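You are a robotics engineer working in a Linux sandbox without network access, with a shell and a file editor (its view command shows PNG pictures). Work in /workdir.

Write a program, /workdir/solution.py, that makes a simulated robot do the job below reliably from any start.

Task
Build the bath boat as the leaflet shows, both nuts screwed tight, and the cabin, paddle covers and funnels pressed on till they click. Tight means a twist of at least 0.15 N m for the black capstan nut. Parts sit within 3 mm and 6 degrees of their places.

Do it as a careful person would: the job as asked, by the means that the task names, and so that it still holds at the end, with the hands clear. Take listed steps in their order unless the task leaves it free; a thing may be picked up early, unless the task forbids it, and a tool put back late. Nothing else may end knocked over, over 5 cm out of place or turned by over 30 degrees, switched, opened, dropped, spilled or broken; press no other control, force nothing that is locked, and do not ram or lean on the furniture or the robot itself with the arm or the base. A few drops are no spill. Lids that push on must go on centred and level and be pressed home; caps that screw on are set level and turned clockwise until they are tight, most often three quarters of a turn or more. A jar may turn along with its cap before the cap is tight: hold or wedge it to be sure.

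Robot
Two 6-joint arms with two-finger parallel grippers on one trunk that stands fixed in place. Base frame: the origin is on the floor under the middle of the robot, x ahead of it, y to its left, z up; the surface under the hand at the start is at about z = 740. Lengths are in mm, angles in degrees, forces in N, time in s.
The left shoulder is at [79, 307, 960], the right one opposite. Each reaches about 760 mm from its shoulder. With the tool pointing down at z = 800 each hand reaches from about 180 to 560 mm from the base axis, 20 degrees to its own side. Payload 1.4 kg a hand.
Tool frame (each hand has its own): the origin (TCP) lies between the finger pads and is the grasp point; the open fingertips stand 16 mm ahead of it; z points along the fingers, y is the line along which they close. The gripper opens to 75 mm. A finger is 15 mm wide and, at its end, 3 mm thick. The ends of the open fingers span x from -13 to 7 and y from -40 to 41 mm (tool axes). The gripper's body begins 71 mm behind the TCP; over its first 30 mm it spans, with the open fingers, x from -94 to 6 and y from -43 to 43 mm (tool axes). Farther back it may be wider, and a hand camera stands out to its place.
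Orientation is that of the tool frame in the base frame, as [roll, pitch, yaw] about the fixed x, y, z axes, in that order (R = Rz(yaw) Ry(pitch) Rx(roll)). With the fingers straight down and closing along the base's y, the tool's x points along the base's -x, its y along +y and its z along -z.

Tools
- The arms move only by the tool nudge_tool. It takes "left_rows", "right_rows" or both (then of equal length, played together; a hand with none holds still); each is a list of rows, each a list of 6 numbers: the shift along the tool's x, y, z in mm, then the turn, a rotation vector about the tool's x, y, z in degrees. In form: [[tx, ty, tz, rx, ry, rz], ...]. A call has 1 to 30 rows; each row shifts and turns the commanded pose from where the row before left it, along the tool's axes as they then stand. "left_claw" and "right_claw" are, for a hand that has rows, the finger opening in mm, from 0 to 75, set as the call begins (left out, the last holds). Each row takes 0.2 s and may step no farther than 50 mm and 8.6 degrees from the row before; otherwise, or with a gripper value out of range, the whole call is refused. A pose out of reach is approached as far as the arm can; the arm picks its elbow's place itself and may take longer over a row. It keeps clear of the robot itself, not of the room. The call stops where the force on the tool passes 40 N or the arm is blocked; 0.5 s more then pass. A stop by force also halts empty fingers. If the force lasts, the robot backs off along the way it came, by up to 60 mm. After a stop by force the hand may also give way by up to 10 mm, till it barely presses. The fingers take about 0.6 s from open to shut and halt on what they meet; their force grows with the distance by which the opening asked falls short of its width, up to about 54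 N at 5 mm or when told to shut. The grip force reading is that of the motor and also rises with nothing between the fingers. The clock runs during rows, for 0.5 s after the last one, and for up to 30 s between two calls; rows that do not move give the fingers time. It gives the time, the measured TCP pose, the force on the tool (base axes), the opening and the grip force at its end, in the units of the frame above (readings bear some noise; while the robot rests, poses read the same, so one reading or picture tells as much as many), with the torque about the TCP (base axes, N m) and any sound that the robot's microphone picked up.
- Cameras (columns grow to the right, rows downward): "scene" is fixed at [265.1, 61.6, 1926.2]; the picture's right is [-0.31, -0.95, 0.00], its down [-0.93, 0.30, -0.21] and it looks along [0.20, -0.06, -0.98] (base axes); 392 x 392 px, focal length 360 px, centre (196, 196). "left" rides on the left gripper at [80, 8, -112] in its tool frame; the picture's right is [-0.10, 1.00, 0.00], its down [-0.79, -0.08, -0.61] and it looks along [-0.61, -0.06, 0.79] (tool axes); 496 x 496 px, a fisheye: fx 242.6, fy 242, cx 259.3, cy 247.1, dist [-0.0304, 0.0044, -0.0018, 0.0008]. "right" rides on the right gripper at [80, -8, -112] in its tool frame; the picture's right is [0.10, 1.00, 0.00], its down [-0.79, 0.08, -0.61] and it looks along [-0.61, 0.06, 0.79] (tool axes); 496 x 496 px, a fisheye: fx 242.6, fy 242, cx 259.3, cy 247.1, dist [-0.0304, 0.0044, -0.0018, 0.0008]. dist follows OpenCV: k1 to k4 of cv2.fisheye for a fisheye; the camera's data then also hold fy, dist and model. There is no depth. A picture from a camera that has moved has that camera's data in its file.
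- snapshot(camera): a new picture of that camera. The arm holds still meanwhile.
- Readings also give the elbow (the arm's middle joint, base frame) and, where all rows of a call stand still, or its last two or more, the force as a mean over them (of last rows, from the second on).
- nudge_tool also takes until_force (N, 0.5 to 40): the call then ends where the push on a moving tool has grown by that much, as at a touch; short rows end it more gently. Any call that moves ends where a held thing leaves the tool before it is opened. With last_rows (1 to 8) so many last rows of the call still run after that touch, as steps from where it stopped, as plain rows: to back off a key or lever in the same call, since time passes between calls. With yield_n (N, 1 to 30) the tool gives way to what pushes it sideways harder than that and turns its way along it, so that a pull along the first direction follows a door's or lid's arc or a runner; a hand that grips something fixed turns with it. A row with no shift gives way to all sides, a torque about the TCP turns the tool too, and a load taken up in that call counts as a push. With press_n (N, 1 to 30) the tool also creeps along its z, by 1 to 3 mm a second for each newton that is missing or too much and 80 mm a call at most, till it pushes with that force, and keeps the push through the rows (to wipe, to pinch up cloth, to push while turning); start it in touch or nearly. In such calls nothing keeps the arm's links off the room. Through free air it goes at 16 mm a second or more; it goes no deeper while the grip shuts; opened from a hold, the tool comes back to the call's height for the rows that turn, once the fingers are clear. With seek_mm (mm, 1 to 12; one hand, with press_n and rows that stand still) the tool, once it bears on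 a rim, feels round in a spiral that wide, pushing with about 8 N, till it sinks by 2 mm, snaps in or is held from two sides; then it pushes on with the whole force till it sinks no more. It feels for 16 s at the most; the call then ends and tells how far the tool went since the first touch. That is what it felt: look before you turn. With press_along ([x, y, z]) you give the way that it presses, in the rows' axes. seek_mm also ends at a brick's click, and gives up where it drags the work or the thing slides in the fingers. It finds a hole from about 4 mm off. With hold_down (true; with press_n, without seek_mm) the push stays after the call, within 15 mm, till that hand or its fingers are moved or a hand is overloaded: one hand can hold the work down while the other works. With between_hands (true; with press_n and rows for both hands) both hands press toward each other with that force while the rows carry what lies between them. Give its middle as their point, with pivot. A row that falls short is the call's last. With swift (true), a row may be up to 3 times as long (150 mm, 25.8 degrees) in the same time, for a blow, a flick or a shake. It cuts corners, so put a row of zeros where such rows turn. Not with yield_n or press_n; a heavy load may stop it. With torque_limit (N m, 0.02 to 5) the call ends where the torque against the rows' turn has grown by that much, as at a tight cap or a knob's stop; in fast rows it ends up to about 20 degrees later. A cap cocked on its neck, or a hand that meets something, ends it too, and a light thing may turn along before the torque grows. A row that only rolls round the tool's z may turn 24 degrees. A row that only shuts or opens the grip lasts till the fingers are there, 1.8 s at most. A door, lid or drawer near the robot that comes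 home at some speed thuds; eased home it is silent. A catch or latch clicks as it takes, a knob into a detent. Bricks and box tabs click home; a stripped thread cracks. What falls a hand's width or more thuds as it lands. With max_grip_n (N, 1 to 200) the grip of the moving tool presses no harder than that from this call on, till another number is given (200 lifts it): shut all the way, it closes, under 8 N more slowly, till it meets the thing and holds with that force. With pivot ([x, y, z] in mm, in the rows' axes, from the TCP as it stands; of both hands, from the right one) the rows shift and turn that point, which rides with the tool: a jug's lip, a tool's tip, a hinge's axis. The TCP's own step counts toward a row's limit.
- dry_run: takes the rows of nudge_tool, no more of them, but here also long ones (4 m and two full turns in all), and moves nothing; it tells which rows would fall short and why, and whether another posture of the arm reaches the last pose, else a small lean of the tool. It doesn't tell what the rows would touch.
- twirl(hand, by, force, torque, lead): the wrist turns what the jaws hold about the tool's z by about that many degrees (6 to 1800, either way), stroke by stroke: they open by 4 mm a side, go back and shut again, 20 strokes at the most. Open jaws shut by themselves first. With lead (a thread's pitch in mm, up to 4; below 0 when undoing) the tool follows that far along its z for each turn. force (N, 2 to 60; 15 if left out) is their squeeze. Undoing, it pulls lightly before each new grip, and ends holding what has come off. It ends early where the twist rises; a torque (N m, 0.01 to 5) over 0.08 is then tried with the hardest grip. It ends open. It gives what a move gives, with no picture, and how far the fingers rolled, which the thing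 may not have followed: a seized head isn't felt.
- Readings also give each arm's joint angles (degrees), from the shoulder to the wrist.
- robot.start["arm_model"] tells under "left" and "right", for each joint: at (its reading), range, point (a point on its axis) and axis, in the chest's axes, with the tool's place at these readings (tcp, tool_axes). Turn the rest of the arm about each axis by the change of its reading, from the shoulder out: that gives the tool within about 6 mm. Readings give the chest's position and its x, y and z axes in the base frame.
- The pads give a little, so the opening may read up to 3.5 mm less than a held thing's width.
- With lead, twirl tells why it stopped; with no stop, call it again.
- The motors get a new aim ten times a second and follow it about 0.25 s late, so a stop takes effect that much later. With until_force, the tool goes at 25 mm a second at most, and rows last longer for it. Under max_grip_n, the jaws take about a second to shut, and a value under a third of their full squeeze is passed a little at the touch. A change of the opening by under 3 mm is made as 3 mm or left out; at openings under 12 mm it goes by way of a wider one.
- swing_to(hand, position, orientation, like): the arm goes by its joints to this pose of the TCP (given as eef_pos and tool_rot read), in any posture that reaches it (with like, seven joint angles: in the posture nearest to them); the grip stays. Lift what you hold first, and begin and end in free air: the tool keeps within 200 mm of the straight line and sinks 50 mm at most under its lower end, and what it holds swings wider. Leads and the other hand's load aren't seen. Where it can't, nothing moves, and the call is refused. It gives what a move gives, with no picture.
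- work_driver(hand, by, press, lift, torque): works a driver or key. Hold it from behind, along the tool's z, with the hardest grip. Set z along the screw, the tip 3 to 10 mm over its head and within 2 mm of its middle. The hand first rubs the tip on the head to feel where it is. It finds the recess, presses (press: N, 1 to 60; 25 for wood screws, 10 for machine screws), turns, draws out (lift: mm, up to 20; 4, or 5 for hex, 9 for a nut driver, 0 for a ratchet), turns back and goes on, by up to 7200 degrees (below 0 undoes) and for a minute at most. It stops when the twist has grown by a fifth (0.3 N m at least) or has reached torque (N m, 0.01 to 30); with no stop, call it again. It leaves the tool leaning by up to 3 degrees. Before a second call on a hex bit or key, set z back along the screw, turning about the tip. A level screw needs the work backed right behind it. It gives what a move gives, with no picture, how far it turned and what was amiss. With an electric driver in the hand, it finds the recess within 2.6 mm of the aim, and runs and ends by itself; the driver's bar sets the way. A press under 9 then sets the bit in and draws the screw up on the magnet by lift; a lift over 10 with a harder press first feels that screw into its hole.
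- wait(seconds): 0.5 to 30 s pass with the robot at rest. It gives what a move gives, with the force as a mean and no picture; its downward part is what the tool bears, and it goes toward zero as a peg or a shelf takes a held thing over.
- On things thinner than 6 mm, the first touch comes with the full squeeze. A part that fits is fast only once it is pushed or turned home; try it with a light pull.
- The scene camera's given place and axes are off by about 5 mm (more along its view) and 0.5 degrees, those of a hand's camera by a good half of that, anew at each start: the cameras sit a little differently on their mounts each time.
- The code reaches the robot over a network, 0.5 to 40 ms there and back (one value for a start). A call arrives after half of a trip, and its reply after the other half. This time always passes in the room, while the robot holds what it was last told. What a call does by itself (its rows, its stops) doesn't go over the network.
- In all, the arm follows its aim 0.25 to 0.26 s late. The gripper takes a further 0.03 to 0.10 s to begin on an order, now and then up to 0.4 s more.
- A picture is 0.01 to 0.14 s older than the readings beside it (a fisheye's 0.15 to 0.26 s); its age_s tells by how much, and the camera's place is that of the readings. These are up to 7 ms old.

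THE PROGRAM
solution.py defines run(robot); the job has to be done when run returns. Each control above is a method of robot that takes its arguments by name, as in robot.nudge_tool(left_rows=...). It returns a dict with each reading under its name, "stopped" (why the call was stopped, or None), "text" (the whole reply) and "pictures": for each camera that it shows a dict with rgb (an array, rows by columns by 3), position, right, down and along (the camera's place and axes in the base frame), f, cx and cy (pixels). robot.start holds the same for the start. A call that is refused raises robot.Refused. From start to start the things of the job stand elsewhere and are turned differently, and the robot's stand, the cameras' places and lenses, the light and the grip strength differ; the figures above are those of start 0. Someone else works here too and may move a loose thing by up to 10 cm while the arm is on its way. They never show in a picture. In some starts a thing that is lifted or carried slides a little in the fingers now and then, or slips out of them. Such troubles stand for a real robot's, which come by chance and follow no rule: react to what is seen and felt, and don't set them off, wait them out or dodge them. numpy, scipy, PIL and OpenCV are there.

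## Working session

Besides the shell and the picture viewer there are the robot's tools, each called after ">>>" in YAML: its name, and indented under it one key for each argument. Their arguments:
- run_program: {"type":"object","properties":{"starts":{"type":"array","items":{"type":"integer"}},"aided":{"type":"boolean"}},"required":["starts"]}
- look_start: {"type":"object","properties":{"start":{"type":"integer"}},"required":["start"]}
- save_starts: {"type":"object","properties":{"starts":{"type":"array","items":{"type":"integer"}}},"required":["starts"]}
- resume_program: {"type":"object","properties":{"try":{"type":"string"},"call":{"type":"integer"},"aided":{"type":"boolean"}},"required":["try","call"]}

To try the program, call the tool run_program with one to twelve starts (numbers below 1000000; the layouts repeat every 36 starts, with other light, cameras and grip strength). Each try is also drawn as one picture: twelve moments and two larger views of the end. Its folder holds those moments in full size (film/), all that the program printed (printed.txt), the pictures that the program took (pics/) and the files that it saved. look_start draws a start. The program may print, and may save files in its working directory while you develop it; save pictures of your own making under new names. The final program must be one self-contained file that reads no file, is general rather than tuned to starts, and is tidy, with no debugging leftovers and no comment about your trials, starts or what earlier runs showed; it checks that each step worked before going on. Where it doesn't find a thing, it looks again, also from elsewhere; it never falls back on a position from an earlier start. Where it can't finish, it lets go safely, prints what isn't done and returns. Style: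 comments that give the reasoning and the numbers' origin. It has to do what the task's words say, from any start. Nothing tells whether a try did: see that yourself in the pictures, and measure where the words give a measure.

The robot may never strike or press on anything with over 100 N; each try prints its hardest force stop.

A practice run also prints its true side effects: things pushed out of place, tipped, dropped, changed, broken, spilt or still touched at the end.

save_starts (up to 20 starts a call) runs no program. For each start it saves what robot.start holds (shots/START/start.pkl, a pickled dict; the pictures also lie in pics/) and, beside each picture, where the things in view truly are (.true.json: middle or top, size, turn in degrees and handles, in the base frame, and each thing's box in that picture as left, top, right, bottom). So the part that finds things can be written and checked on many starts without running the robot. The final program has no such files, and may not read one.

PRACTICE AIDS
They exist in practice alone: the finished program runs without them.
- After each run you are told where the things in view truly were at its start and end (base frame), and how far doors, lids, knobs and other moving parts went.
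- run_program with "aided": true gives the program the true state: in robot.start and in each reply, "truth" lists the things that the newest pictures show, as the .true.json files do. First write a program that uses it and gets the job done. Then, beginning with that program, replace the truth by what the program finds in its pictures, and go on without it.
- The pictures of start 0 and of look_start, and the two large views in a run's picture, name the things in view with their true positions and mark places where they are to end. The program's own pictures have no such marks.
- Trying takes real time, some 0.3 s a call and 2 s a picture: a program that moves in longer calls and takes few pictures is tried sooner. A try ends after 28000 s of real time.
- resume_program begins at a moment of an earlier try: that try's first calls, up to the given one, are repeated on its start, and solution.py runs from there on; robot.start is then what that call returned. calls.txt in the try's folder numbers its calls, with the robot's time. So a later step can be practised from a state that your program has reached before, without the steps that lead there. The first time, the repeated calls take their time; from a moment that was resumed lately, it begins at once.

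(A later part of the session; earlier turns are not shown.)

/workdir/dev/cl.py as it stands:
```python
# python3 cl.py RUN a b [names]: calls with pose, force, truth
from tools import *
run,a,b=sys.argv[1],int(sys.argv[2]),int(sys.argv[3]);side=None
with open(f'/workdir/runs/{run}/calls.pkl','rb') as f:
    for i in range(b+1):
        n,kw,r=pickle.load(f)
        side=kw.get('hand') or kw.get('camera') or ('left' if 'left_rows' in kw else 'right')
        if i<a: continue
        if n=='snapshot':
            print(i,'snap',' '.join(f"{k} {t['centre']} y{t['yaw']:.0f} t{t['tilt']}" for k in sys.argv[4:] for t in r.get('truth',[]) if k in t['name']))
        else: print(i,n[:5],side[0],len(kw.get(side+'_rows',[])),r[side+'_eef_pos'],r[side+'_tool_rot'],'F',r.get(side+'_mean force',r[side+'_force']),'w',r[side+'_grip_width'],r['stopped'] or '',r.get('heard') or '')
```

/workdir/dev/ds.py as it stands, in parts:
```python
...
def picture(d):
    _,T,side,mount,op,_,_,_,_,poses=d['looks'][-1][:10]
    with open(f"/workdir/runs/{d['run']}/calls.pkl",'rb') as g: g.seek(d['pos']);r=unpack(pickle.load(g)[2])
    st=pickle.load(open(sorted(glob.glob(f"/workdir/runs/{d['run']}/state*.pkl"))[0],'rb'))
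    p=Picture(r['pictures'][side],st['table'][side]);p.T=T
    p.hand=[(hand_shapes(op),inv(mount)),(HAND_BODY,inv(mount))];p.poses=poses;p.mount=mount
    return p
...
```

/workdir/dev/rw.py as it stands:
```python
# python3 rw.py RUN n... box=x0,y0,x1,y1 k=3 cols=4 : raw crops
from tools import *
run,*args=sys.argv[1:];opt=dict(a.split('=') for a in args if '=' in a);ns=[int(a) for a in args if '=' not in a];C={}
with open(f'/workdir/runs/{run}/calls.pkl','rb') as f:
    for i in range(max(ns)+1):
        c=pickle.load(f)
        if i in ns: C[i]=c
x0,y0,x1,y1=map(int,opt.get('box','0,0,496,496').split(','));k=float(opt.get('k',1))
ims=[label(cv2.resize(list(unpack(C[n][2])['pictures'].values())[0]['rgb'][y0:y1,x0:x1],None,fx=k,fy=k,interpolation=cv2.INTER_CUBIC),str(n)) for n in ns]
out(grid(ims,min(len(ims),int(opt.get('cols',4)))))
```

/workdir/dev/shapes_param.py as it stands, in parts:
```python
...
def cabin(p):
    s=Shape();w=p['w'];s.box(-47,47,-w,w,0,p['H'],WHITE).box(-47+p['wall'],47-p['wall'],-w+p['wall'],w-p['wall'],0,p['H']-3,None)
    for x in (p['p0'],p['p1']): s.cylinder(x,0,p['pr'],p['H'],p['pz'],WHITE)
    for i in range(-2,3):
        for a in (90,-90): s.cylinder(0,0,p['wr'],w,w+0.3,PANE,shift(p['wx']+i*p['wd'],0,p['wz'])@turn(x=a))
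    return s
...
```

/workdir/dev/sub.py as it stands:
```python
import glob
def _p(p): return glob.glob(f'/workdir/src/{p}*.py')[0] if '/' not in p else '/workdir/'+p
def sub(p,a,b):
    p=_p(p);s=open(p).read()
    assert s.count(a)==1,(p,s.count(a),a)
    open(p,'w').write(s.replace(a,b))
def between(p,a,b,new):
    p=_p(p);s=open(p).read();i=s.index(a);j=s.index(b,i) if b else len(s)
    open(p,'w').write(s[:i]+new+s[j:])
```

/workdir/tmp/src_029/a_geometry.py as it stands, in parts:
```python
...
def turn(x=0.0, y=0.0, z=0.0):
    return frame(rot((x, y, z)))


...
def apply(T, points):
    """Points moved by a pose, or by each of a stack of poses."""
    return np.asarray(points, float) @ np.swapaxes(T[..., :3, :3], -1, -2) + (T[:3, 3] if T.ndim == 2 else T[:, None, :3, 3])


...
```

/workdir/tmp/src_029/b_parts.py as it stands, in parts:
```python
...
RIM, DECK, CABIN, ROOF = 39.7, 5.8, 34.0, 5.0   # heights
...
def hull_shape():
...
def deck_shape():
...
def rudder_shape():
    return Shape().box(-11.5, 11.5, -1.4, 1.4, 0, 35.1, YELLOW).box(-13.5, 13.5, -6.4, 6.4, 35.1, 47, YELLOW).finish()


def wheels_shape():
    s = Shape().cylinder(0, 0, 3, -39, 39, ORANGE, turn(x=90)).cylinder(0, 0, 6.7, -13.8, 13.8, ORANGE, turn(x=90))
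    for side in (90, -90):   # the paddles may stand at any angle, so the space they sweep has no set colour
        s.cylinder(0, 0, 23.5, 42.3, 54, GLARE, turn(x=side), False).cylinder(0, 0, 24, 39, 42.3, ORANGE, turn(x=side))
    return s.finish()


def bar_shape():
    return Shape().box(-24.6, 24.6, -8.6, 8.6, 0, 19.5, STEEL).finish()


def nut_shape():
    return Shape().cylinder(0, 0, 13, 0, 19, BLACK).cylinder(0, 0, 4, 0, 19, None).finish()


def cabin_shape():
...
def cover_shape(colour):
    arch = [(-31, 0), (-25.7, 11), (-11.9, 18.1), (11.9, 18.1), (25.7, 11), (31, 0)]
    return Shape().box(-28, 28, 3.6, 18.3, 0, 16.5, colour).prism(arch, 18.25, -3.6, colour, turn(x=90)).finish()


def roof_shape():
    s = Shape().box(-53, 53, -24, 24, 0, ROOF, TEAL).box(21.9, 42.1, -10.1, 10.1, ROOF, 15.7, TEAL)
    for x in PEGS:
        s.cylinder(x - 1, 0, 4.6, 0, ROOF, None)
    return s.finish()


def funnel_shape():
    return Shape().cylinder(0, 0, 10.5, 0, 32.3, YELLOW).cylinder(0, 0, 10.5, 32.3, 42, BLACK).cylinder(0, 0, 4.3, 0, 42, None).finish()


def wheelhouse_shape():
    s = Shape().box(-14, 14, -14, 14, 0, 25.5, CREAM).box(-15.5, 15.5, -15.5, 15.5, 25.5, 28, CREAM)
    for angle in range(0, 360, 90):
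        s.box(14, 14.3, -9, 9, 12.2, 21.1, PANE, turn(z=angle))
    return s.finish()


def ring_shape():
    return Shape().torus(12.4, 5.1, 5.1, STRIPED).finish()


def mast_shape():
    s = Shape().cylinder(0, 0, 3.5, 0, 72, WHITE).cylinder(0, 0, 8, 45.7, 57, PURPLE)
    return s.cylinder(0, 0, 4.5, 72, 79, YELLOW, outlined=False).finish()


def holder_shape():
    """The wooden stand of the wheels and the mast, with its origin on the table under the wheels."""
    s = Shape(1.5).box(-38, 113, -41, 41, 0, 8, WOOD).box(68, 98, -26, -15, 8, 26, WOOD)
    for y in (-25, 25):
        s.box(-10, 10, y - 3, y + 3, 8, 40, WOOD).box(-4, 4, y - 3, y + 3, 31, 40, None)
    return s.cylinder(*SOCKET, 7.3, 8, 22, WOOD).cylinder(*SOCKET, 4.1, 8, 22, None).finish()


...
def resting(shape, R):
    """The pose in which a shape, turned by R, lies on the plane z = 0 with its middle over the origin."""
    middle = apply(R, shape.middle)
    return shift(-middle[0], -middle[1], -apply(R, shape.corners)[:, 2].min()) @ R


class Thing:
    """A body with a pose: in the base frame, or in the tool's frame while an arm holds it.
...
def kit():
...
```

```bash
cd /workdir/dev; python3 cl.py 029_start9 103 110 rudder | cut -c1-120; python3 cl.py 029_start12 542 551 "boat cabin" | cut -c1-120;  ./lg 029_8 7 | sed -n '8,32p'; python3 cl.py 029_start8 412 428 nut | cut -c1-120
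```

```text
103 snap rudder [378.0, -245.0, 745.0] y0 t82
104 nudge r 5 [373.3, -276.2, 774.4] [178.0, -31.6, 93.0] F [-0.16, -0.03, 2.24] w 42.7  
105 snap rudder [378.0, -245.0, 745.0] y0 t82
106 nudge r 4 [375.3, -271.4, 772.6] [178.1, -32.2, 92.6] F [-3.3, -3.32, 11.31] w 42.3  
107 nudge r 2 [382.3, -267.5, 772.0] [176.2, -32.7, 93.5] F [-1.11, -1.06, 8.33] w 0.7  
108 swing r 0 [382.2, -266.7, 774.2] [176.3, -33.2, 93.3] F [0.8, 1.2, 1.4] w 0.3  
109 nudge r 2 [382.9, -267.4, 773.8] [176.0, -33.2, 93.4] F [0.48, -0.35, 0.11] w 12.2  
110 nudge r 6 [379.0, -273.0, 799.2] [177.2, -33.7, 92.5] F [0.42, -0.23, -1.43] w 12.2  
542 nudge l 3 [358.3, -199.1, 800.1] [-178.2, 42.6, 124.1] F [1.19, -1.47, -0.66] w 51.7  
543 nudge l 3 [358.3, -199.1, 800.1] [-178.2, 42.6, 124.1] F [0.96, -1.28, -0.25] w 51.7  
544 snap boat cabin [368.0, -232.0, 760.0] y-150 t90
545 nudge l 5 [371.0, -223.7, 795.4] [-178.3, 44.5, 124.3] F [-1.4, 3.15, 1.92] w 51.7  
546 nudge l 5 [371.7, -225.6, 794.9] [-178.3, 45.2, 124.6] F [0.56, 0.16, 3.78] w 51.7  
547 nudge l 5 [370.8, -225.5, 794.3] [-178.0, 45.2, 124.6] F [0.23, 0.06, 4.67] w 51.7  
548 nudge l 2 [361.6, -212.1, 771.1] [-178.0, 40.9, 124.4] F [-0.17, 0.5, 0.76] w 0.0  
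549 swing l 0 [362.1, -211.7, 771.2] [-178.0, 40.9, 124.5] F [-1.0, 0.6, 0.2] w 0.0  
550 nudge l 2 [361.9, -211.9, 771.4] [-178.0, 40.9, 124.5] F [0.26, -0.16, -0.04] w 12.2  
551 nudge l 6 [359.2, -204.2, 795.8] [-178.0, 41.0, 124.6] F [1.39, -2.38, -0.86] w 12.2  
 vantage 30 [50 106] 0.69 239 169
 #392 see l nut 0.94/149 deck 1.25/696 hull! 0.00/0
 #393 see r deck 1.03/460 hull 1.16/126 nut 1.19/63
 aside [-0 0 0] [-1 1 1 -1 -1 1]
 #395 see l nut 0.88/149 deck 1.21/784 hull! 0.00/0
 #396 see r deck 1.16/406 hull 1.18/102 nut 1.08/49
 hover [0 0] [-1 3.3 1.9] [0.4 0.1 0.3] [-0.8 1.8 0.7]
 #398 see l nut 1.00/148 deck 1.24/762 hull! 0.00/0
 #399 see r deck 1.21/421 hull 1.13/97 nut 1.02/52
 hover [0 0] [0.6 -1.7 4.7] [-0.6 -0.4 0.1] [0 0.7 0.3]
 #401 see l nut 0.98/148 deck 1.24/768 hull! 0.00/0
 #402 see r deck 1.20/429 hull 1.17/98 nut 1.05/50
 hover [0 0] [0.9 -1.1 5.2] [-0.5 -0.2 0] [-0.2 0.5 0.4]
 #404 see l nut 1.01/148 deck 1.25/770 hull! 0.00/0
 #405 see r deck 1.18/434 hull 1.16/98 nut 1.13/49
 hover [0 0] [0.9 -0.8 4.8] [-0.4 0.1 0.1] [0.2 -0.2 0.8]
 down [0.7 -0.2 -6.4] [-0.4 0.5 0.6]
 #407 see l nut 0.87/137 deck 1.23/795 hull! 0.00/0
 #408 see r deck 1.11/419 hull 1.18/92 nut 1.08/42
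 there [0.5 -0.4 8.3] [-0.2 -0.8 0.1] [-0.4 0.5 0.6]
 #412 see r deck 1.22/495 hull 1.14/93 nut 0.89/108
 #413 see l deck 1.29/675 hull! 0.00/0 nut 1.25/96
 misfit 2 [-0.4 -1.1 -4.8 -2.1 -4.3 0]
 screw right 125 180 3.0808601134052362 0.0
 #418 see r deck 1.16/336 hull! 0.00/0
412 snap nut [402.0, -72.0, 802.0] y-177 t0 nut [382.0, 86.0, 795.0] y178 t0
413 snap nut [402.0, -72.0, 802.0] y-177 t0 nut [382.0, 86.0, 795.0] y178 t0
414 nudge r 27 [301.1, -342.2, 1054.2] [178.6, 14.2, 167.0] F [0.92, 0.29, 0.91] w 75.0  
415 nudge l 25 [296.9, 349.3, 1050.5] [179.3, 14.1, -168.7] F [0.91, 0.05, 0.9] w 36.5  
416 nudge r 30 [419.8, -98.1, 877.0] [-179.2, 0.7, -63.0] F [-0.1, -1.3, -0.3] w 43.9  
417 nudge r 6 [413.2, -60.3, 852.4] [179.7, 0.7, -49.7] F [-1.54, -1.34, 0.13] w 43.9  
418 snap nut [402.0, -72.0, 802.0] y-177 t0 nut [382.0, 86.0, 795.0] y178 t0
419 nudge r 4 [418.5, -57.3, 839.0] [-179.9, -0.1, -48.7] F [-0.01, -0.32, 1.19] w 43.9  
420 nudge r 4 [415.9, -59.2, 833.4] [179.9, -0.2, -48.7] F [2.21, 1.71, 0.08] w 43.9  
421 nudge r 3 [414.8, -58.2, 835.0] [-179.9, -0.2, -48.2] F [1.75, 1.54, -0.19] w 43.9  
422 nudge r 5 [420.4, -54.7, 828.5] [-178.6, -0.7, -48.2] F [0.15, 1.82, 10.86] w 43.9  
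423 nudge r 5 [417.8, -58.3, 826.9] [178.6, -0.2, -48.5] F [-2.57, -2.58, 7.53] w 0.0  
424 swing r 0 [418.2, -59.3, 828.5] [178.6, -0.5, -48.5] F [-0.1, 0.6, 1.8] w 0.0  
425 nudge r 2 [418.5, -59.2, 828.4] [178.7, -0.4, -48.5] F [0.36, 0.6, 0.61] w 12.0  
426 nudge r 6 [417.0, -59.4, 852.3] [177.9, -0.5, -48.4] F [0.26, 0.0, -1.11] w 12.0  
427 nudge r 9 [373.0, -34.1, 862.1] [-178.9, -14.9, -50.8] F [1.05, 1.39, -0.06] w 75.0  
428 snap nut [417.0, -65.0, 802.0] y-176 t0 nut [387.0, 92.0, 795.0] y-178 t0
```

```bash
cd /workdir/dev; cat lk.py; python3 lk.py 029_start8 408 412 413 418 N=500 cols=2 half=110
```

```text
# python3 lk.py RUN n1 n2:name ... [half=..] [N=..] [raw=1]: overlays of recorded looks
from tools import *
def main(run,*args):
    opt=dict(a.split('=') for a in args if '=' in a);N=int(opt.get('N',330));K={t.name:t for t in kit()}
    want=[a.split(':') for a in args if '=' not in a];ns={int(w[0]) for w in want}
    C={}
    with open(f'/workdir/runs/{run}/calls.pkl','rb') as f:
        for i in range(max(ns)+1):
            c=pickle.load(f)
            if i in ns: C[i]=c
    L=stream(f'/workdir/runs/{run}/looks.pkl');ims=[]
    for w in want:
        n=int(w[0]);ls=[l for l in L if l[0]==n];_,T,side,mount,op,_,_,_,_,poses=ls[-1]
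        p=Picture(unpack(C[n][2])['pictures'][side]);p.T=T
        names=[l[5] for l in ls];focus=[k for k in K if w[1] in k][0] if len(w)>1 else names[0]
        items=[(K[k].shape,poses[k]) for k in names];hand=[(hand_shapes(op),inv(mount)),(HAND_BODY,inv(mount))]
        if 'fing' in opt: items.append(hand.pop(0))
        c=p.project(apply(poses[focus],K[focus].shape.middle));half=float(opt.get('half',55))
        if half>200: c=np.array([248,248.])
        if 'raw' in opt: ims.append(overlay(p,[],N,c,half))
        if opt.get('raw')!='2': ims.append(label(overlay(p,items,N,c,half,hand+[(K[k].shape,poses[k]) for k in poses if k not in names]),str(n)))
    out(grid(ims,min(len(ims),int(opt.get('cols',4)))))
if __name__=='__main__': main(*sys.argv[1:])
```

View /workdir/tmp/m.png

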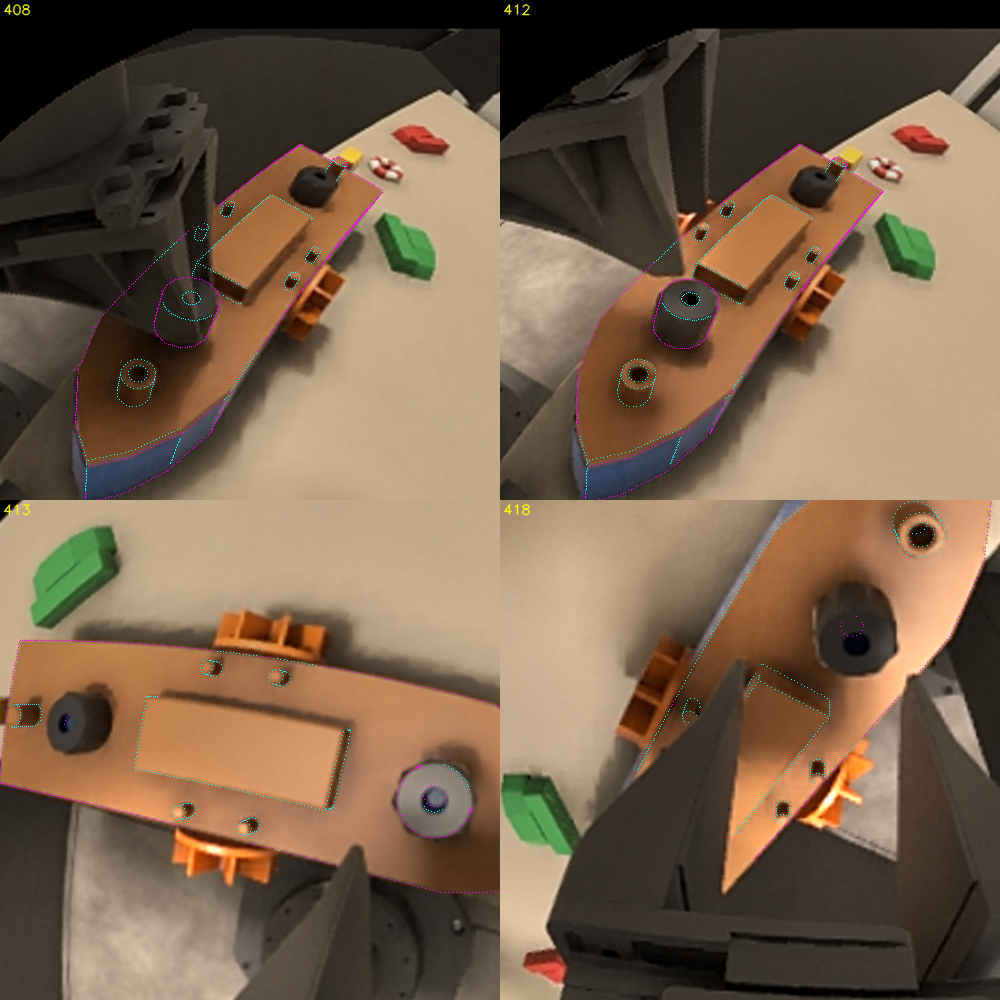

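```bash
cd /workdir/dev; ./lg 029_13 10 "sightings red cover \[\]" | uniq | head -56; echo; ./lg 029_8 10 "sightings red cover \[\]" | head -30
```

```text
== 10 red cover call 830
 tow red cover [251 233 749] call 830
 #833 see l cover 1.02/256
 #835 see l cover 1.21/255
 find red cover call 841
 sightings red cover [(0.87, 359, 203, 749)]
 found at [360 204 749] up [0 0 1] call 845
 tow red cover [360 204 749] call 845
 #847 see l cover 1.18/246
 #849 see l cover 1.15/290
 find red cover call 855
 sightings red cover [(0.35, 393, 255, 748)]
 sightings red cover [(0.25, 389, 273, 748)]
 sightings red cover [(0.24, 389, 273, 749)]
 sightings red cover [(0.24, 389, 273, 748)]
 sightings red cover [(0.24, 389, 273, 749)]
 sightings red cover [(0.23, 389, 273, 748)]
 sightings red cover [(0.24, 389, 273, 748)]
 sightings red cover [(0.24, 389, 273, 749)]
 SETBACK the red cover is nowhere to be seen
 find red cover call 886
 sightings red cover [(0.36, 392, 255, 748)]
 sightings red cover [(0.22, 399, 272, 749)]
 sightings red cover [(0.21, 399, 272, 748)]
 sightings red cover [(0.27, 392, 272, 748)]
 found at [392 272 749] up [0 0 1] call 918
 tow red cover [392 272 749] call 918
 #921 see l cover 0.66/238
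 #927 see l cover 0.67/259
 find red cover call 932
 sightings red cover [(0.76, 396, 260, 748)]
 found at [397 261 749] up [0 0 1] call 936
 tow red cover [397 261 749] call 936
 #938 see l cover 1.33/266
 #940 see l cover 1.21/249
 find red cover call 946
 sightings red cover [(0.8, 427, 220, 748)]
 found at [428 221 749] up [0 0 1] call 950
 tow red cover [428 221 749] call 950
 #952 see l cover 1.25/264
 #955 see l cover 1.22/251
 find red cover call 961
 sightings red cover [(0.65, 425, 186, 748)]
 found at [425 186 749] up [0 0 1] call 965
 tow red cover [425 186 749] call 965
 #967 see l cover 1.27/260
 #969 see l cover 1.22/247
 find red cover call 975
 sightings red cover [(0.83, 407, 93, 748)]
 found at [408 94 749] up [0 0 1] call 979
 tow red cover [408 94 749] call 979
 #981 see l cover 1.15/197
 #985 see l cover 1.16/223
 find red cover call 991
 sightings red cover [(0.79, 387, 56, 748)]
 found at [387 56 749] up [0 0 1] call 996

== 10 red cover call 845
 pick red cover left at [380 401] lean 0 w 56.0 skew 0 cost 3.6 call 845
 #848 see l cover 1.30/307
 #851 see l cover 1.33/333
 #855 {'stopped': 'stopped in row 6 (left hand): the held thing left the tool; the commanded pose is now the m
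 SETBACK stopped in row 6 (left hand): the held thing left the tool; the commanded pose is now the measured on
 find red cover call 858
 sightings red cover [(0.88, 374, 402, 749)]
 found at [374 403 749] up [0 0 1] call 862
 pick red cover left at [374 403] lean 0 w 36.5 skew 0 cost 3.9 call 862
 #865 see l cover 1.33/289
 #867 see l cover 1.34/335
 #871 see l cover 1.27/288
 held: span 35.9 pinch [-1.4 0 7.2] planned [0 0 8] turned [0.3 -0.5 -0.3]
 put red cover at [424 368] lean 1 call 871
 #874 see l cover 1.32/288
 #882 see l cover 1.34/287
 pick red cover left at [423 369] lean 20 w 56.0 skew 0 cost 1.2 call 882
 #884 see l cover 1.27/260
 #887 see l cover 1.36/304
 #893 see l cover 1.29/285
 held: span 55.4 pinch [-2.3 -0.1 9.2] planned [-0 0 8] turned [-0 -0.3 0.1]
 insert red cover lean 20 call 893
 vantage 80 [103 415] 1.0 307 148
 #896 see l cover 1.22/263 deck 1.19/950 hull 1.20/283
 #897 see r deck 1.11/327 hull 1.32/177 cover 1.23/32
 aside [-0 0 0] [1 1 1 -1 1 -1]
 #899 see l cover 1.15/285 deck 1.22/862 hull 1.20/289
 #900 see r deck 1.16/319 hull 1.34/177 cover 1.12/34
 hover [0 0] [-1.1 0.9 3.4] [-0 0.2 -0.1] [-0.1 -0.5 0.3]
```

```bash
cd /workdir/dev; python3 cl.py 029_start13 849 864 "red paddle" | grep snap | cut -c1-120; python3 cl.py 029_start8 851 856 "red paddle" | cut -c1-120; python3 rw.py 029_start13 857 859 861 k=0.8
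```

```text
849 snap red paddle [371.0, 200.0, 749.0] y176 t0
857 snap red paddle [406.0, 264.0, 758.0] y179 t90
859 snap red paddle [406.0, 264.0, 758.0] y179 t90
861 snap red paddle [406.0, 264.0, 758.0] y179 t90
863 snap red paddle [406.0, 264.0, 758.0] y179 t90
851 snap red paddle [369.0, 399.0, 749.0] y67 t0
852 nudge l 4 [375.8, 388.5, 762.5] [-178.1, -3.5, 157.0] F [0.53, 0.21, 1.12] w 72.5  
853 nudge l 3 [375.5, 392.6, 761.5] [-178.1, -3.5, 157.6] F [-1.35, -0.7, 0.27] w 72.5  
854 nudge l 2 [375.6, 392.7, 761.6] [-178.2, -3.5, 157.6] F [-1.52, -0.87, 1.96] w 55.9  
855 nudge l 9 [375.8, 392.2, 791.9] [-178.4, -3.3, 157.5] F [2.0, 0.5, -1.1] w 34.4 stopped in row 6 (left hand): the he
856 swing l 0 [375.6, 392.5, 791.5] [-178.2, -3.3, 157.6] F [-0.1, 0.2, -0.3] w 10.7  
```

View /workdir/tmp/m.png

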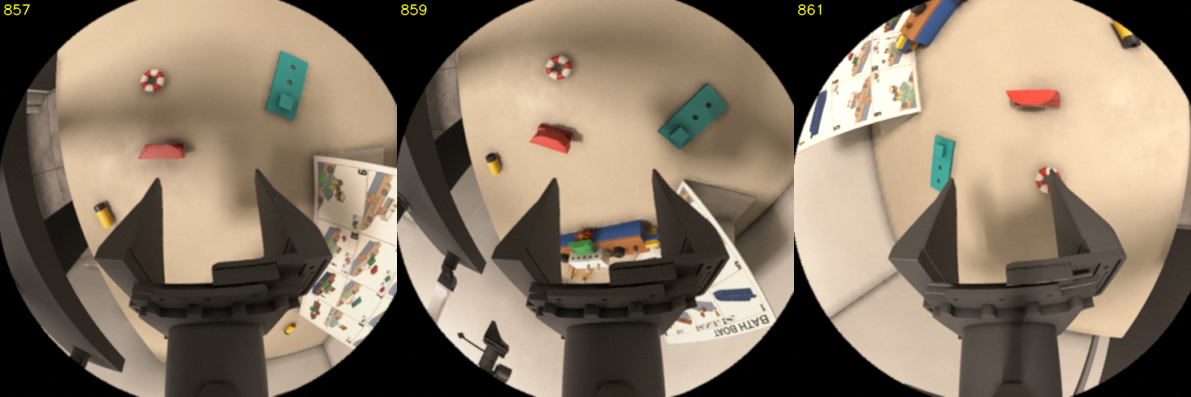

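```bash
cd /workdir/dev && cat > e4.py <<'E'
from sub import sub, between
# ---- upsets need enough outline
sub('e_world',"            if fit.merit > (0.75 if k else 1.05):\n","            if fit.merit > (0.75 if k else 1.05) or fit.length < 60:   # a scrap of outline can't prove a mishap\n")
# ---- tumbles
sub('b_parts',"""    colours: those that give it away in a picture. rests: the ways it can be laid down.
""","""    colours: those that give it away in a picture. rests: the ways it is laid down; tumbles: those it may fall into.
""")
sub('b_parts',"rests=(turn(),), folds=1, perch=0.0):","rests=(turn(),), tumbles=(), folds=1, perch=0.0):")
sub('b_parts',"        self.rests = [resting(shape, R) for R in rests]\n","        self.rests, self.tumbles = ([resting(shape, R) for R in ways] for ways in (rests, tumbles))\n")
between('b_parts',"    on_side = (turn(), turn(x=90), turn(x=-90))","class Slot","""    level, port, starboard, keel_up = (turn(x=angle) for angle in (0, -90, 90, 180))
    nut = nut_shape(), [BLACK], [((0, 0, 13), X, 26, 0), ((0, 0, 9.5), Z, 19, 1)], [level], [starboard], 0
    funnel = (funnel_shape(), [YELLOW], [((0, 0, 31), X, 21.2, 0), ((0, 0, 21), Z, 42, 1), ((0, 0, 14), X, 21.2, 2)],
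              [level, starboard], [keel_up], 0)
    # High up, where a cover's arch is narrower than its block; the farther outboard, the more room beside the cabin.
    cover = ([((0, y, z), X, 56, cost) for y, z, cost in ((9, 15.5, 0), (6, 15.5, 0.15), (3, 15.5, 0.5), (12, 8, 2))]
             + [((0, 0, 11), Y, 36.5, 0.3), ((0, 0, 9), Z, 18.1, 1)], [level], [port, starboard, keel_up])
    return [
        Thing('hull', hull_shape(), [BLUE], [((x, y, 30), Y, 4, 0) for x in (-26, 6) for y in (-35, 35)]),
        Thing('deck', deck_shape(), [BROWN],
              [((-8, 0, 14), Y, 30, 0)] + [((-10, y, 12.8), X, 35.8, 2) for y in (-29.5, 29.5)]),
        Thing('wheels', wheels_shape(), [ORANGE], [((0, 0, 0), X, 12.8, 0)], folds=2, perch=10),
        Thing('rudder', rudder_shape(), [YELLOW], [((0, 1.7, 42.7), X, 27, 0)], [turn(x=82)], folds=2),
        Thing('cabin', cabin_shape(), [WHITE], [((0, 0, 28), Y, 39, 0), ((-16, 0, 47), X, 35.6, 1)]
              + [((15, y, CABIN / 2), Z, CABIN, 1) for y in (-14, 14)], [level, starboard, port]),
        Thing('green cover', cover_shape(GREEN), [GREEN], *cover),
        Thing('red cover', cover_shape(RED), [RED], *cover),
        # On its back the roof rests on its block and its aft edge. Stood nearly on end, it falls right side up.
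        Thing('roof', roof_shape(), [TEAL], [((31.6, 0, 12), axis, 20.2, 0) for axis in (X, Y)] + [((42, 0, 2.5), Y, 48, 2)],
              tumbles=[turn(y=172), turn(y=-82)]),
        Thing('first nut', *nut),
        Thing('second nut', *nut),
        Thing('first funnel', *funnel),
        Thing('second funnel', *funnel),
        Thing('life ring', ring_shape(), [RED], [((0, 0, 5.1), X, 35, 0)], folds=0),
        Thing('mast', mast_shape(), [PURPLE], [((0, 0, 51.3), X, 16, 0)], [turn(x=85)], folds=0, perch=8),
        Thing('ballast bar', bar_shape(), [STEEL], [((0, 0, 15), Y, 17.6, 0), ((0, 0, 15), X, 50, 0.5)], folds=2),
        Thing('wheelhouse', wheelhouse_shape(), [CREAM], [((0, 0, 25), X, 31, 0), ((0, 0, 8), X, 28, 2)],
              tumbles=[turn(x=87), keel_up], folds=4),
        Thing('holder', holder_shape())]


""")
E
python3 e4.py; cat > t_y.py <<'E'
from tools import *
K={t.name:t for t in kit()};r=K['roof']
for T in r.tumbles: print(apply(T,[(-53,0,5),(-53,0,0),(53,0,5),(21.9,0,15.7),(42.1,0,15.7),(42,0,2.5)]).round(1).tolist(),T[:3,2])
w=K['wheelhouse'];print(apply(w.tumbles[0],[(0,-14,0),(0,-15.5,25.5)]))
E
python3 t_y.py
```

```text
[[52.1, 0.0, 23.8], [51.4, 0.0, 28.8], [-52.9, 0.0, 9.1], [-20.6, 0.0, 2.8], [-40.6, 0.0, 0.0], [-42.3, 0.0, 13.1]] [ 0.14  0.   -0.99]
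[[-4.6, 0.0, 0.7], [0.4, 0.0, 0.0], [10.2, 0.0, 105.7], [-4.7, 0.0, 76.4], [-1.9, 0.0, 96.4], [11.1, 0.0, 94.4]] [-0.99  0.    0.14]
[[  0.    13.25   0.16]
 [  0.   -12.3    0.  ]]
```

```bash
cd /workdir && wc -l src/*.py && cat dev/build.py && cat src/b_parts.py
```

```text
   274 src/a_geometry.py
   216 src/b_parts.py
   273 src/c_vision.py
   280 src/d_arm.py
   184 src/e_world.py
   177 src/f_search.py
   174 src/g_motion.py
   251 src/h_plan.py
   339 src/i_hands.py
   277 src/j_job.py
  2445 total
# concatenates src/*.py into solution.py; with an argument appends dev/<arg>.py as a development tail
import glob,re,sys
parts=[]
for f in sorted(glob.glob('/workdir/src/[a-z]_*.py')):
    parts.append(re.sub(r'^from [a-z]_\w+ import \*\n','',open(f).read(),flags=re.M).strip('\n'))
text='\n\n\n'.join(parts)+'\n'
if len(sys.argv)==1: text=re.sub(r'^.*# dbg\n','',text,flags=re.M)
else:
    text="import os\nos.environ['OMP_NUM_THREADS']=os.environ['OPENBLAS_NUM_THREADS']='1'\n"+text+"\n\nimport sys\nsys.path.insert(0,'/workdir/dev')\nfrom harness import *\n"+open(f'/workdir/dev/{sys.argv[1]}.py').read()
open('/workdir/solution.py','w').write(text)
from a_geometry import *

# --------------------------------------------------------------------- parts
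# All dimensions were measured in close-up pictures. Each part has its origin in the middle of
# its underside (the wheels: on their axle), with x towards the bow and z up as in the finished boat.

PLAN = [(-150, 37), (85, 37), (115, 28), (137.4, 13.8), (150, 0), (137.4, -13.8), (115, -28), (85, -37), (-150, -37)]
INSIDE = [(-146, 33), (84.4, 33), (113.3, 24.3), (134.8, 10.7), (144.6, 0), (134.8, -10.7), (113.3, -24.3), (84.4, -33),
          (-146, -33)]
RIM, DECK, CABIN, ROOF = 39.7, 5.8, 34.0, 5.0   # heights
POSTS, PEGS = (-86.0, 74.0), (-30.0, -2.0)      # x of the hull's threaded posts and of the cabin's pegs
SOCKET = (84.2, 25.0)                           # where the mast stands on the wooden holder

# A finger's sections: z, x of its back and of its front, thickness.
FINGER = ((16, -5.9, 6.3, 2.7), (-11, -25.9, 6.6, 7.3), (-45.8, -46, 6.7, 21.5), (-57, -65, 9.5, 22.4))


def hull_shape():
    s = Shape(1.5).prism(PLAN, 0, RIM, BLUE).box(-184, -150, -6.6, 6.6, 26, RIM, BLUE).prism(INSIDE, 3.8, RIM, None)
    s.box(-178.3, -153.7, -2.7, 2.7, 26, RIM, None)
    s.box(-13.8, -6.2, 33, 37, 27.7, RIM, None).box(-13.8, -6.2, -37, -33, 27.7, RIM, None)
    s.box(2.7, 59.3, -12.3, 12.3, 3.8, 9.8, BLUE).box(5.2, 56.8, -9.8, 9.8, 3.8, 9.8, None)
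    for x in POSTS:
        s.cylinder(x, 0, 6.9, 3.8, 38.9, BLUE).cylinder(x, 0, 3.8, 38.9, 60, BLUE)
    return s.finish()


def deck_shape():
    s = Shape(1.5).prism(PLAN, 0, DECK, BROWN).box(-48.4, 36.4, -15, 15, DECK, 17.6, BROWN)
    s.cylinder(-127, 0, 5.4, DECK, 20.7, BROWN)
    s.cylinder(112, 0, 7.4, DECK, 19.6, BROWN).cylinder(112, 0, 4.1, DECK, 19.6, None)
    for x, y, post in ((-25, 29.5, POSTS[0]), (5, 29.5, POSTS[1])):
        s.cylinder(x, y, 2.9, DECK, 14.2, BROWN).cylinder(x, -y, 2.9, DECK, 14.2, BROWN).cylinder(post, 0, 4.6, 0, DECK, None)
    return s.finish()


def rudder_shape():
    return Shape().box(-11.5, 11.5, -1.4, 1.4, 0, 35.1, YELLOW).box(-13.5, 13.5, -6.4, 6.4, 35.1, 47, YELLOW).finish()


def wheels_shape():
    s = Shape().cylinder(0, 0, 3, -39, 39, ORANGE, turn(x=90)).cylinder(0, 0, 6.7, -13.8, 13.8, ORANGE, turn(x=90))
    for side in (90, -90):   # the paddles may stand at any angle, so the space they sweep has no set colour
        s.cylinder(0, 0, 23.5, 42.3, 54, GLARE, turn(x=side), False).cylinder(0, 0, 24, 39, 42.3, ORANGE, turn(x=side))
    return s.finish()


def bar_shape():
    return Shape().box(-24.6, 24.6, -8.6, 8.6, 0, 19.5, STEEL).finish()


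def nut_shape():
    return Shape().cylinder(0, 0, 13, 0, 19, BLACK).cylinder(0, 0, 4, 0, 19, None).finish()


def cabin_shape():
    s = Shape().box(-47, 47, -19.5, 19.5, 0, CABIN, WHITE).box(-43.7, 43.7, -16.2, 16.2, 0, CABIN - 3, None)
    for x in PEGS:
        s.cylinder(x, 0, 3.8, CABIN, 53, WHITE)
    for x in range(-34, 35, 17):
        for side in (90, -90):
            s.cylinder(0, 0, 3.7, 19.5, 19.8, PANE, shift(x, 0, 23) @ turn(x=side))
    return s.finish()


def cover_shape(colour):
    arch = [(-31, 0), (-25.7, 11), (-11.9, 18.1), (11.9, 18.1), (25.7, 11), (31, 0)]
    return Shape().box(-28, 28, 3.6, 18.3, 0, 16.5, colour).prism(arch, 18.25, -3.6, colour, turn(x=90)).finish()


def roof_shape():
    s = Shape().box(-53, 53, -24, 24, 0, ROOF, TEAL).box(21.9, 42.1, -10.1, 10.1, ROOF, 15.7, TEAL)
    for x in PEGS:
        s.cylinder(x - 1, 0, 4.6, 0, ROOF, None)
    return s.finish()


def funnel_shape():
    return Shape().cylinder(0, 0, 10.5, 0, 32.3, YELLOW).cylinder(0, 0, 10.5, 32.3, 42, BLACK).cylinder(0, 0, 4.3, 0, 42, None).finish()


def wheelhouse_shape():
    s = Shape().box(-14, 14, -14, 14, 0, 25.5, CREAM).box(-15.5, 15.5, -15.5, 15.5, 25.5, 28, CREAM)
    for angle in range(0, 360, 90):
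        s.box(14, 14.3, -9, 9, 12.2, 21.1, PANE, turn(z=angle))
    return s.finish()


def ring_shape():
    return Shape().torus(12.4, 5.1, 5.1, STRIPED).finish()


def mast_shape():
    s = Shape().cylinder(0, 0, 3.5, 0, 72, WHITE).cylinder(0, 0, 8, 45.7, 57, PURPLE)
    return s.cylinder(0, 0, 4.5, 72, 79, YELLOW, outlined=False).finish()


def holder_shape():
    """The wooden stand of the wheels and the mast, with its origin on the table under the wheels."""
    s = Shape(1.5).box(-38, 113, -41, 41, 0, 8, WOOD).box(68, 98, -26, -15, 8, 26, WOOD)
    for y in (-25, 25):
        s.box(-10, 10, y - 3, y + 3, 8, 40, WOOD).box(-4, 4, y - 3, y + 3, 31, 40, None)
    return s.cylinder(*SOCKET, 7.3, 8, 22, WOOD).cylinder(*SOCKET, 4.1, 8, 22, None).finish()


def hand_shapes(opening):
    """The fingers, and the gripper's body as far as it hides things from the camera."""
    fingers = Shape(1.5)
    for side in (1, -1):
        rings = [[(x, side * (opening / 2 + y), z) for x, y in ((back, 0), (front, 0), (front, thick), (back, thick))]
                 for z, back, front, thick in FINGER]
        for low, high in zip(rings, rings[1:]):
            fingers.loft(low, high, HAND)
    return fingers.finish()


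HAND_BODY = Shape(20).box(-94, 9, -62, 62, -240, -54, HAND).finish()
HAND_CAMERA = Shape(20).box(9, 105, -30, 30, -150, -92, HAND).finish()


def resting(shape, R):
    """The pose in which a shape, turned by R, lies on the plane z = 0 with its middle over the origin."""
    middle = apply(R, shape.middle)
    return shift(-middle[0], -middle[1], -apply(R, shape.corners)[:, 2].min()) @ R


class Thing:
    """A body with a pose: in the base frame, or in the tool's frame while an arm holds it.

    colours: those that give it away in a picture. rests: the ways it is laid down; tumbles: those it may fall into.
    folds: how often it looks the same in a turn about its own z (0: round). perch: its height on the holder.
    pinches: where the fingers can take it, as (middle, the axis they close along, width, how poor a hold that is).
    """

    def __init__(self, name, shape, colours=(), pinches=(), rests=(turn(),), tumbles=(), folds=1, perch=0.0):
        self.name, self.shape, self.colours, self.pinches, self.folds = name, shape, colours, pinches, folds
        self.rests, self.tumbles = ([resting(shape, R) for R in ways] for ways in (rests, tumbles))
        self.perches = [raised(resting(shape, turn()), perch)] * bool(perch)
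        self.stands = self.perches or self.rests   # how it is looked for
        self.symmetries = np.array([turn(z=angle) for angle in np.arange(0, 360, 360 / (folds or 36))])
        if name == 'wheels':
            self.symmetries = np.array([turn(y=angle) @ S for angle in range(0, 360, 15) for S in self.symmetries])
        side = np.sort(shape.high - shape.low)
        self.least = 0.04 * side[1] * side[2] if name in ('mast', 'life ring') else 0.15 * side[0] * side[2]
        self.T, self.holder, self.states, self.lost = None, None, None, False

    def pose(self):
        return self.holder.pose() @ self.T if self.holder else self.T

    def middle(self):
        return apply(self.pose(), self.shape.middle)


def kit():
    X, Y, Z = 0, 1, 2
    level, port, starboard, keel_up = (turn(x=angle) for angle in (0, -90, 90, 180))
    nut = nut_shape(), [BLACK], [((0, 0, 13), X, 26, 0), ((0, 0, 9.5), Z, 19, 1)], [level], [starboard], 0
    funnel = (funnel_shape(), [YELLOW], [((0, 0, 31), X, 21.2, 0), ((0, 0, 21), Z, 42, 1), ((0, 0, 14), X, 21.2, 2)],
              [level, starboard], [keel_up], 0)
    # High up, where a cover's arch is narrower than its block; the farther outboard, the more room beside the cabin.
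    cover = ([((0, y, z), X, 56, cost) for y, z, cost in ((9, 15.5, 0), (6, 15.5, 0.15), (3, 15.5, 0.5), (12, 8, 2))]
             + [((0, 0, 11), Y, 36.5, 0.3), ((0, 0, 9), Z, 18.1, 1)], [level], [port, starboard, keel_up])
    return [
        Thing('hull', hull_shape(), [BLUE], [((x, y, 30), Y, 4, 0) for x in (-26, 6) for y in (-35, 35)]),
        Thing('deck', deck_shape(), [BROWN],
              [((-8, 0, 14), Y, 30, 0)] + [((-10, y, 12.8), X, 35.8, 2) for y in (-29.5, 29.5)]),
        Thing('wheels', wheels_shape(), [ORANGE], [((0, 0, 0), X, 12.8, 0)], folds=2, perch=10),
        Thing('rudder', rudder_shape(), [YELLOW], [((0, 1.7, 42.7), X, 27, 0)], [turn(x=82)], folds=2),
        Thing('cabin', cabin_shape(), [WHITE], [((0, 0, 28), Y, 39, 0), ((-16, 0, 47), X, 35.6, 1)]
              + [((15, y, CABIN / 2), Z, CABIN, 1) for y in (-14, 14)], [level, starboard, port]),
        Thing('green cover', cover_shape(GREEN), [GREEN], *cover),
        Thing('red cover', cover_shape(RED), [RED], *cover),
        # On its back the roof rests on its block and its aft edge. Stood nearly on end, it falls right side up.
        Thing('roof', roof_shape(), [TEAL], [((31.6, 0, 12), axis, 20.2, 0) for axis in (X, Y)] + [((42, 0, 2.5), Y, 48, 2)],
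              tumbles=[turn(y=172), turn(y=-82)]),
        Thing('first nut', *nut),
        Thing('second nut', *nut),
        Thing('first funnel', *funnel),
        Thing('second funnel', *funnel),
        Thing('life ring', ring_shape(), [RED], [((0, 0, 5.1), X, 35, 0)], folds=0),
        Thing('mast', mast_shape(), [PURPLE], [((0, 0, 51.3), X, 16, 0)], [turn(x=85)], folds=0, perch=8),
        Thing('ballast bar', bar_shape(), [STEEL], [((0, 0, 15), Y, 17.6, 0), ((0, 0, 15), X, 50, 0.5)], folds=2),
        Thing('wheelhouse', wheelhouse_shape(), [CREAM], [((0, 0, 25), X, 31, 0), ((0, 0, 8), X, 28, 2)],
              tumbles=[turn(x=87), keel_up], folds=4),
        Thing('holder', holder_shape())]


class Slot:
    """Where a part belongs: its pose on the part below, and how far it slides down to get there.

    A part that clicks has a spot to press on, right over what it clicks onto.
    """

    def __init__(self, part, base, T, depth, spot=None):
        self.part, self.base, self.T, self.depth, self.spot = part, base, T, depth, spot
        self.screws = 'nut' in part
        self.rest = 7.5 if self.screws else 2 if spot else 0   # the last of the way, which takes turning or pressing


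# The leaflet's steps, in its order.
SLOTS = (
    Slot('rudder', 'hull', shift(-166, 0, RIM - 34.6), 34.6),
    Slot('wheels', 'hull', shift(-10, 0, 30.8), 33),
    Slot('ballast bar', 'hull', shift(31, 0, 3.8), 6),
    Slot('deck', 'hull', shift(z=RIM), 20.3),
    Slot('first nut', 'hull', shift(POSTS[0], 0, RIM + DECK), 14.5),
    Slot('second nut', 'hull', shift(POSTS[1], 0, RIM + DECK), 14.5),
    Slot('cabin', 'deck', shift(-6, 0, DECK), 12, (11, 0, CABIN)),
    Slot('green cover', 'deck', shift(-10, -40.4, DECK), 8.7, (0, 10, 16.5)),
    Slot('red cover', 'deck', shift(-10, 40.4, DECK) @ turn(z=180), 8.7, (0, 10, 16.5)),
    Slot('roof', 'cabin', shift(1, 0, CABIN), 19),
    Slot('first funnel', 'cabin', shift(PEGS[0], 0, CABIN + ROOF), 14, (0, 0, 42)),
    Slot('second funnel', 'cabin', shift(PEGS[1], 0, CABIN + ROOF), 14, (0, 0, 42)),
    Slot('wheelhouse', 'roof', shift(32, 0, ROOF), 11),
    Slot('life ring', 'deck', shift(-127, 0, DECK), 13),
    Slot('mast', 'deck', shift(112, 0, DECK), 14))
```

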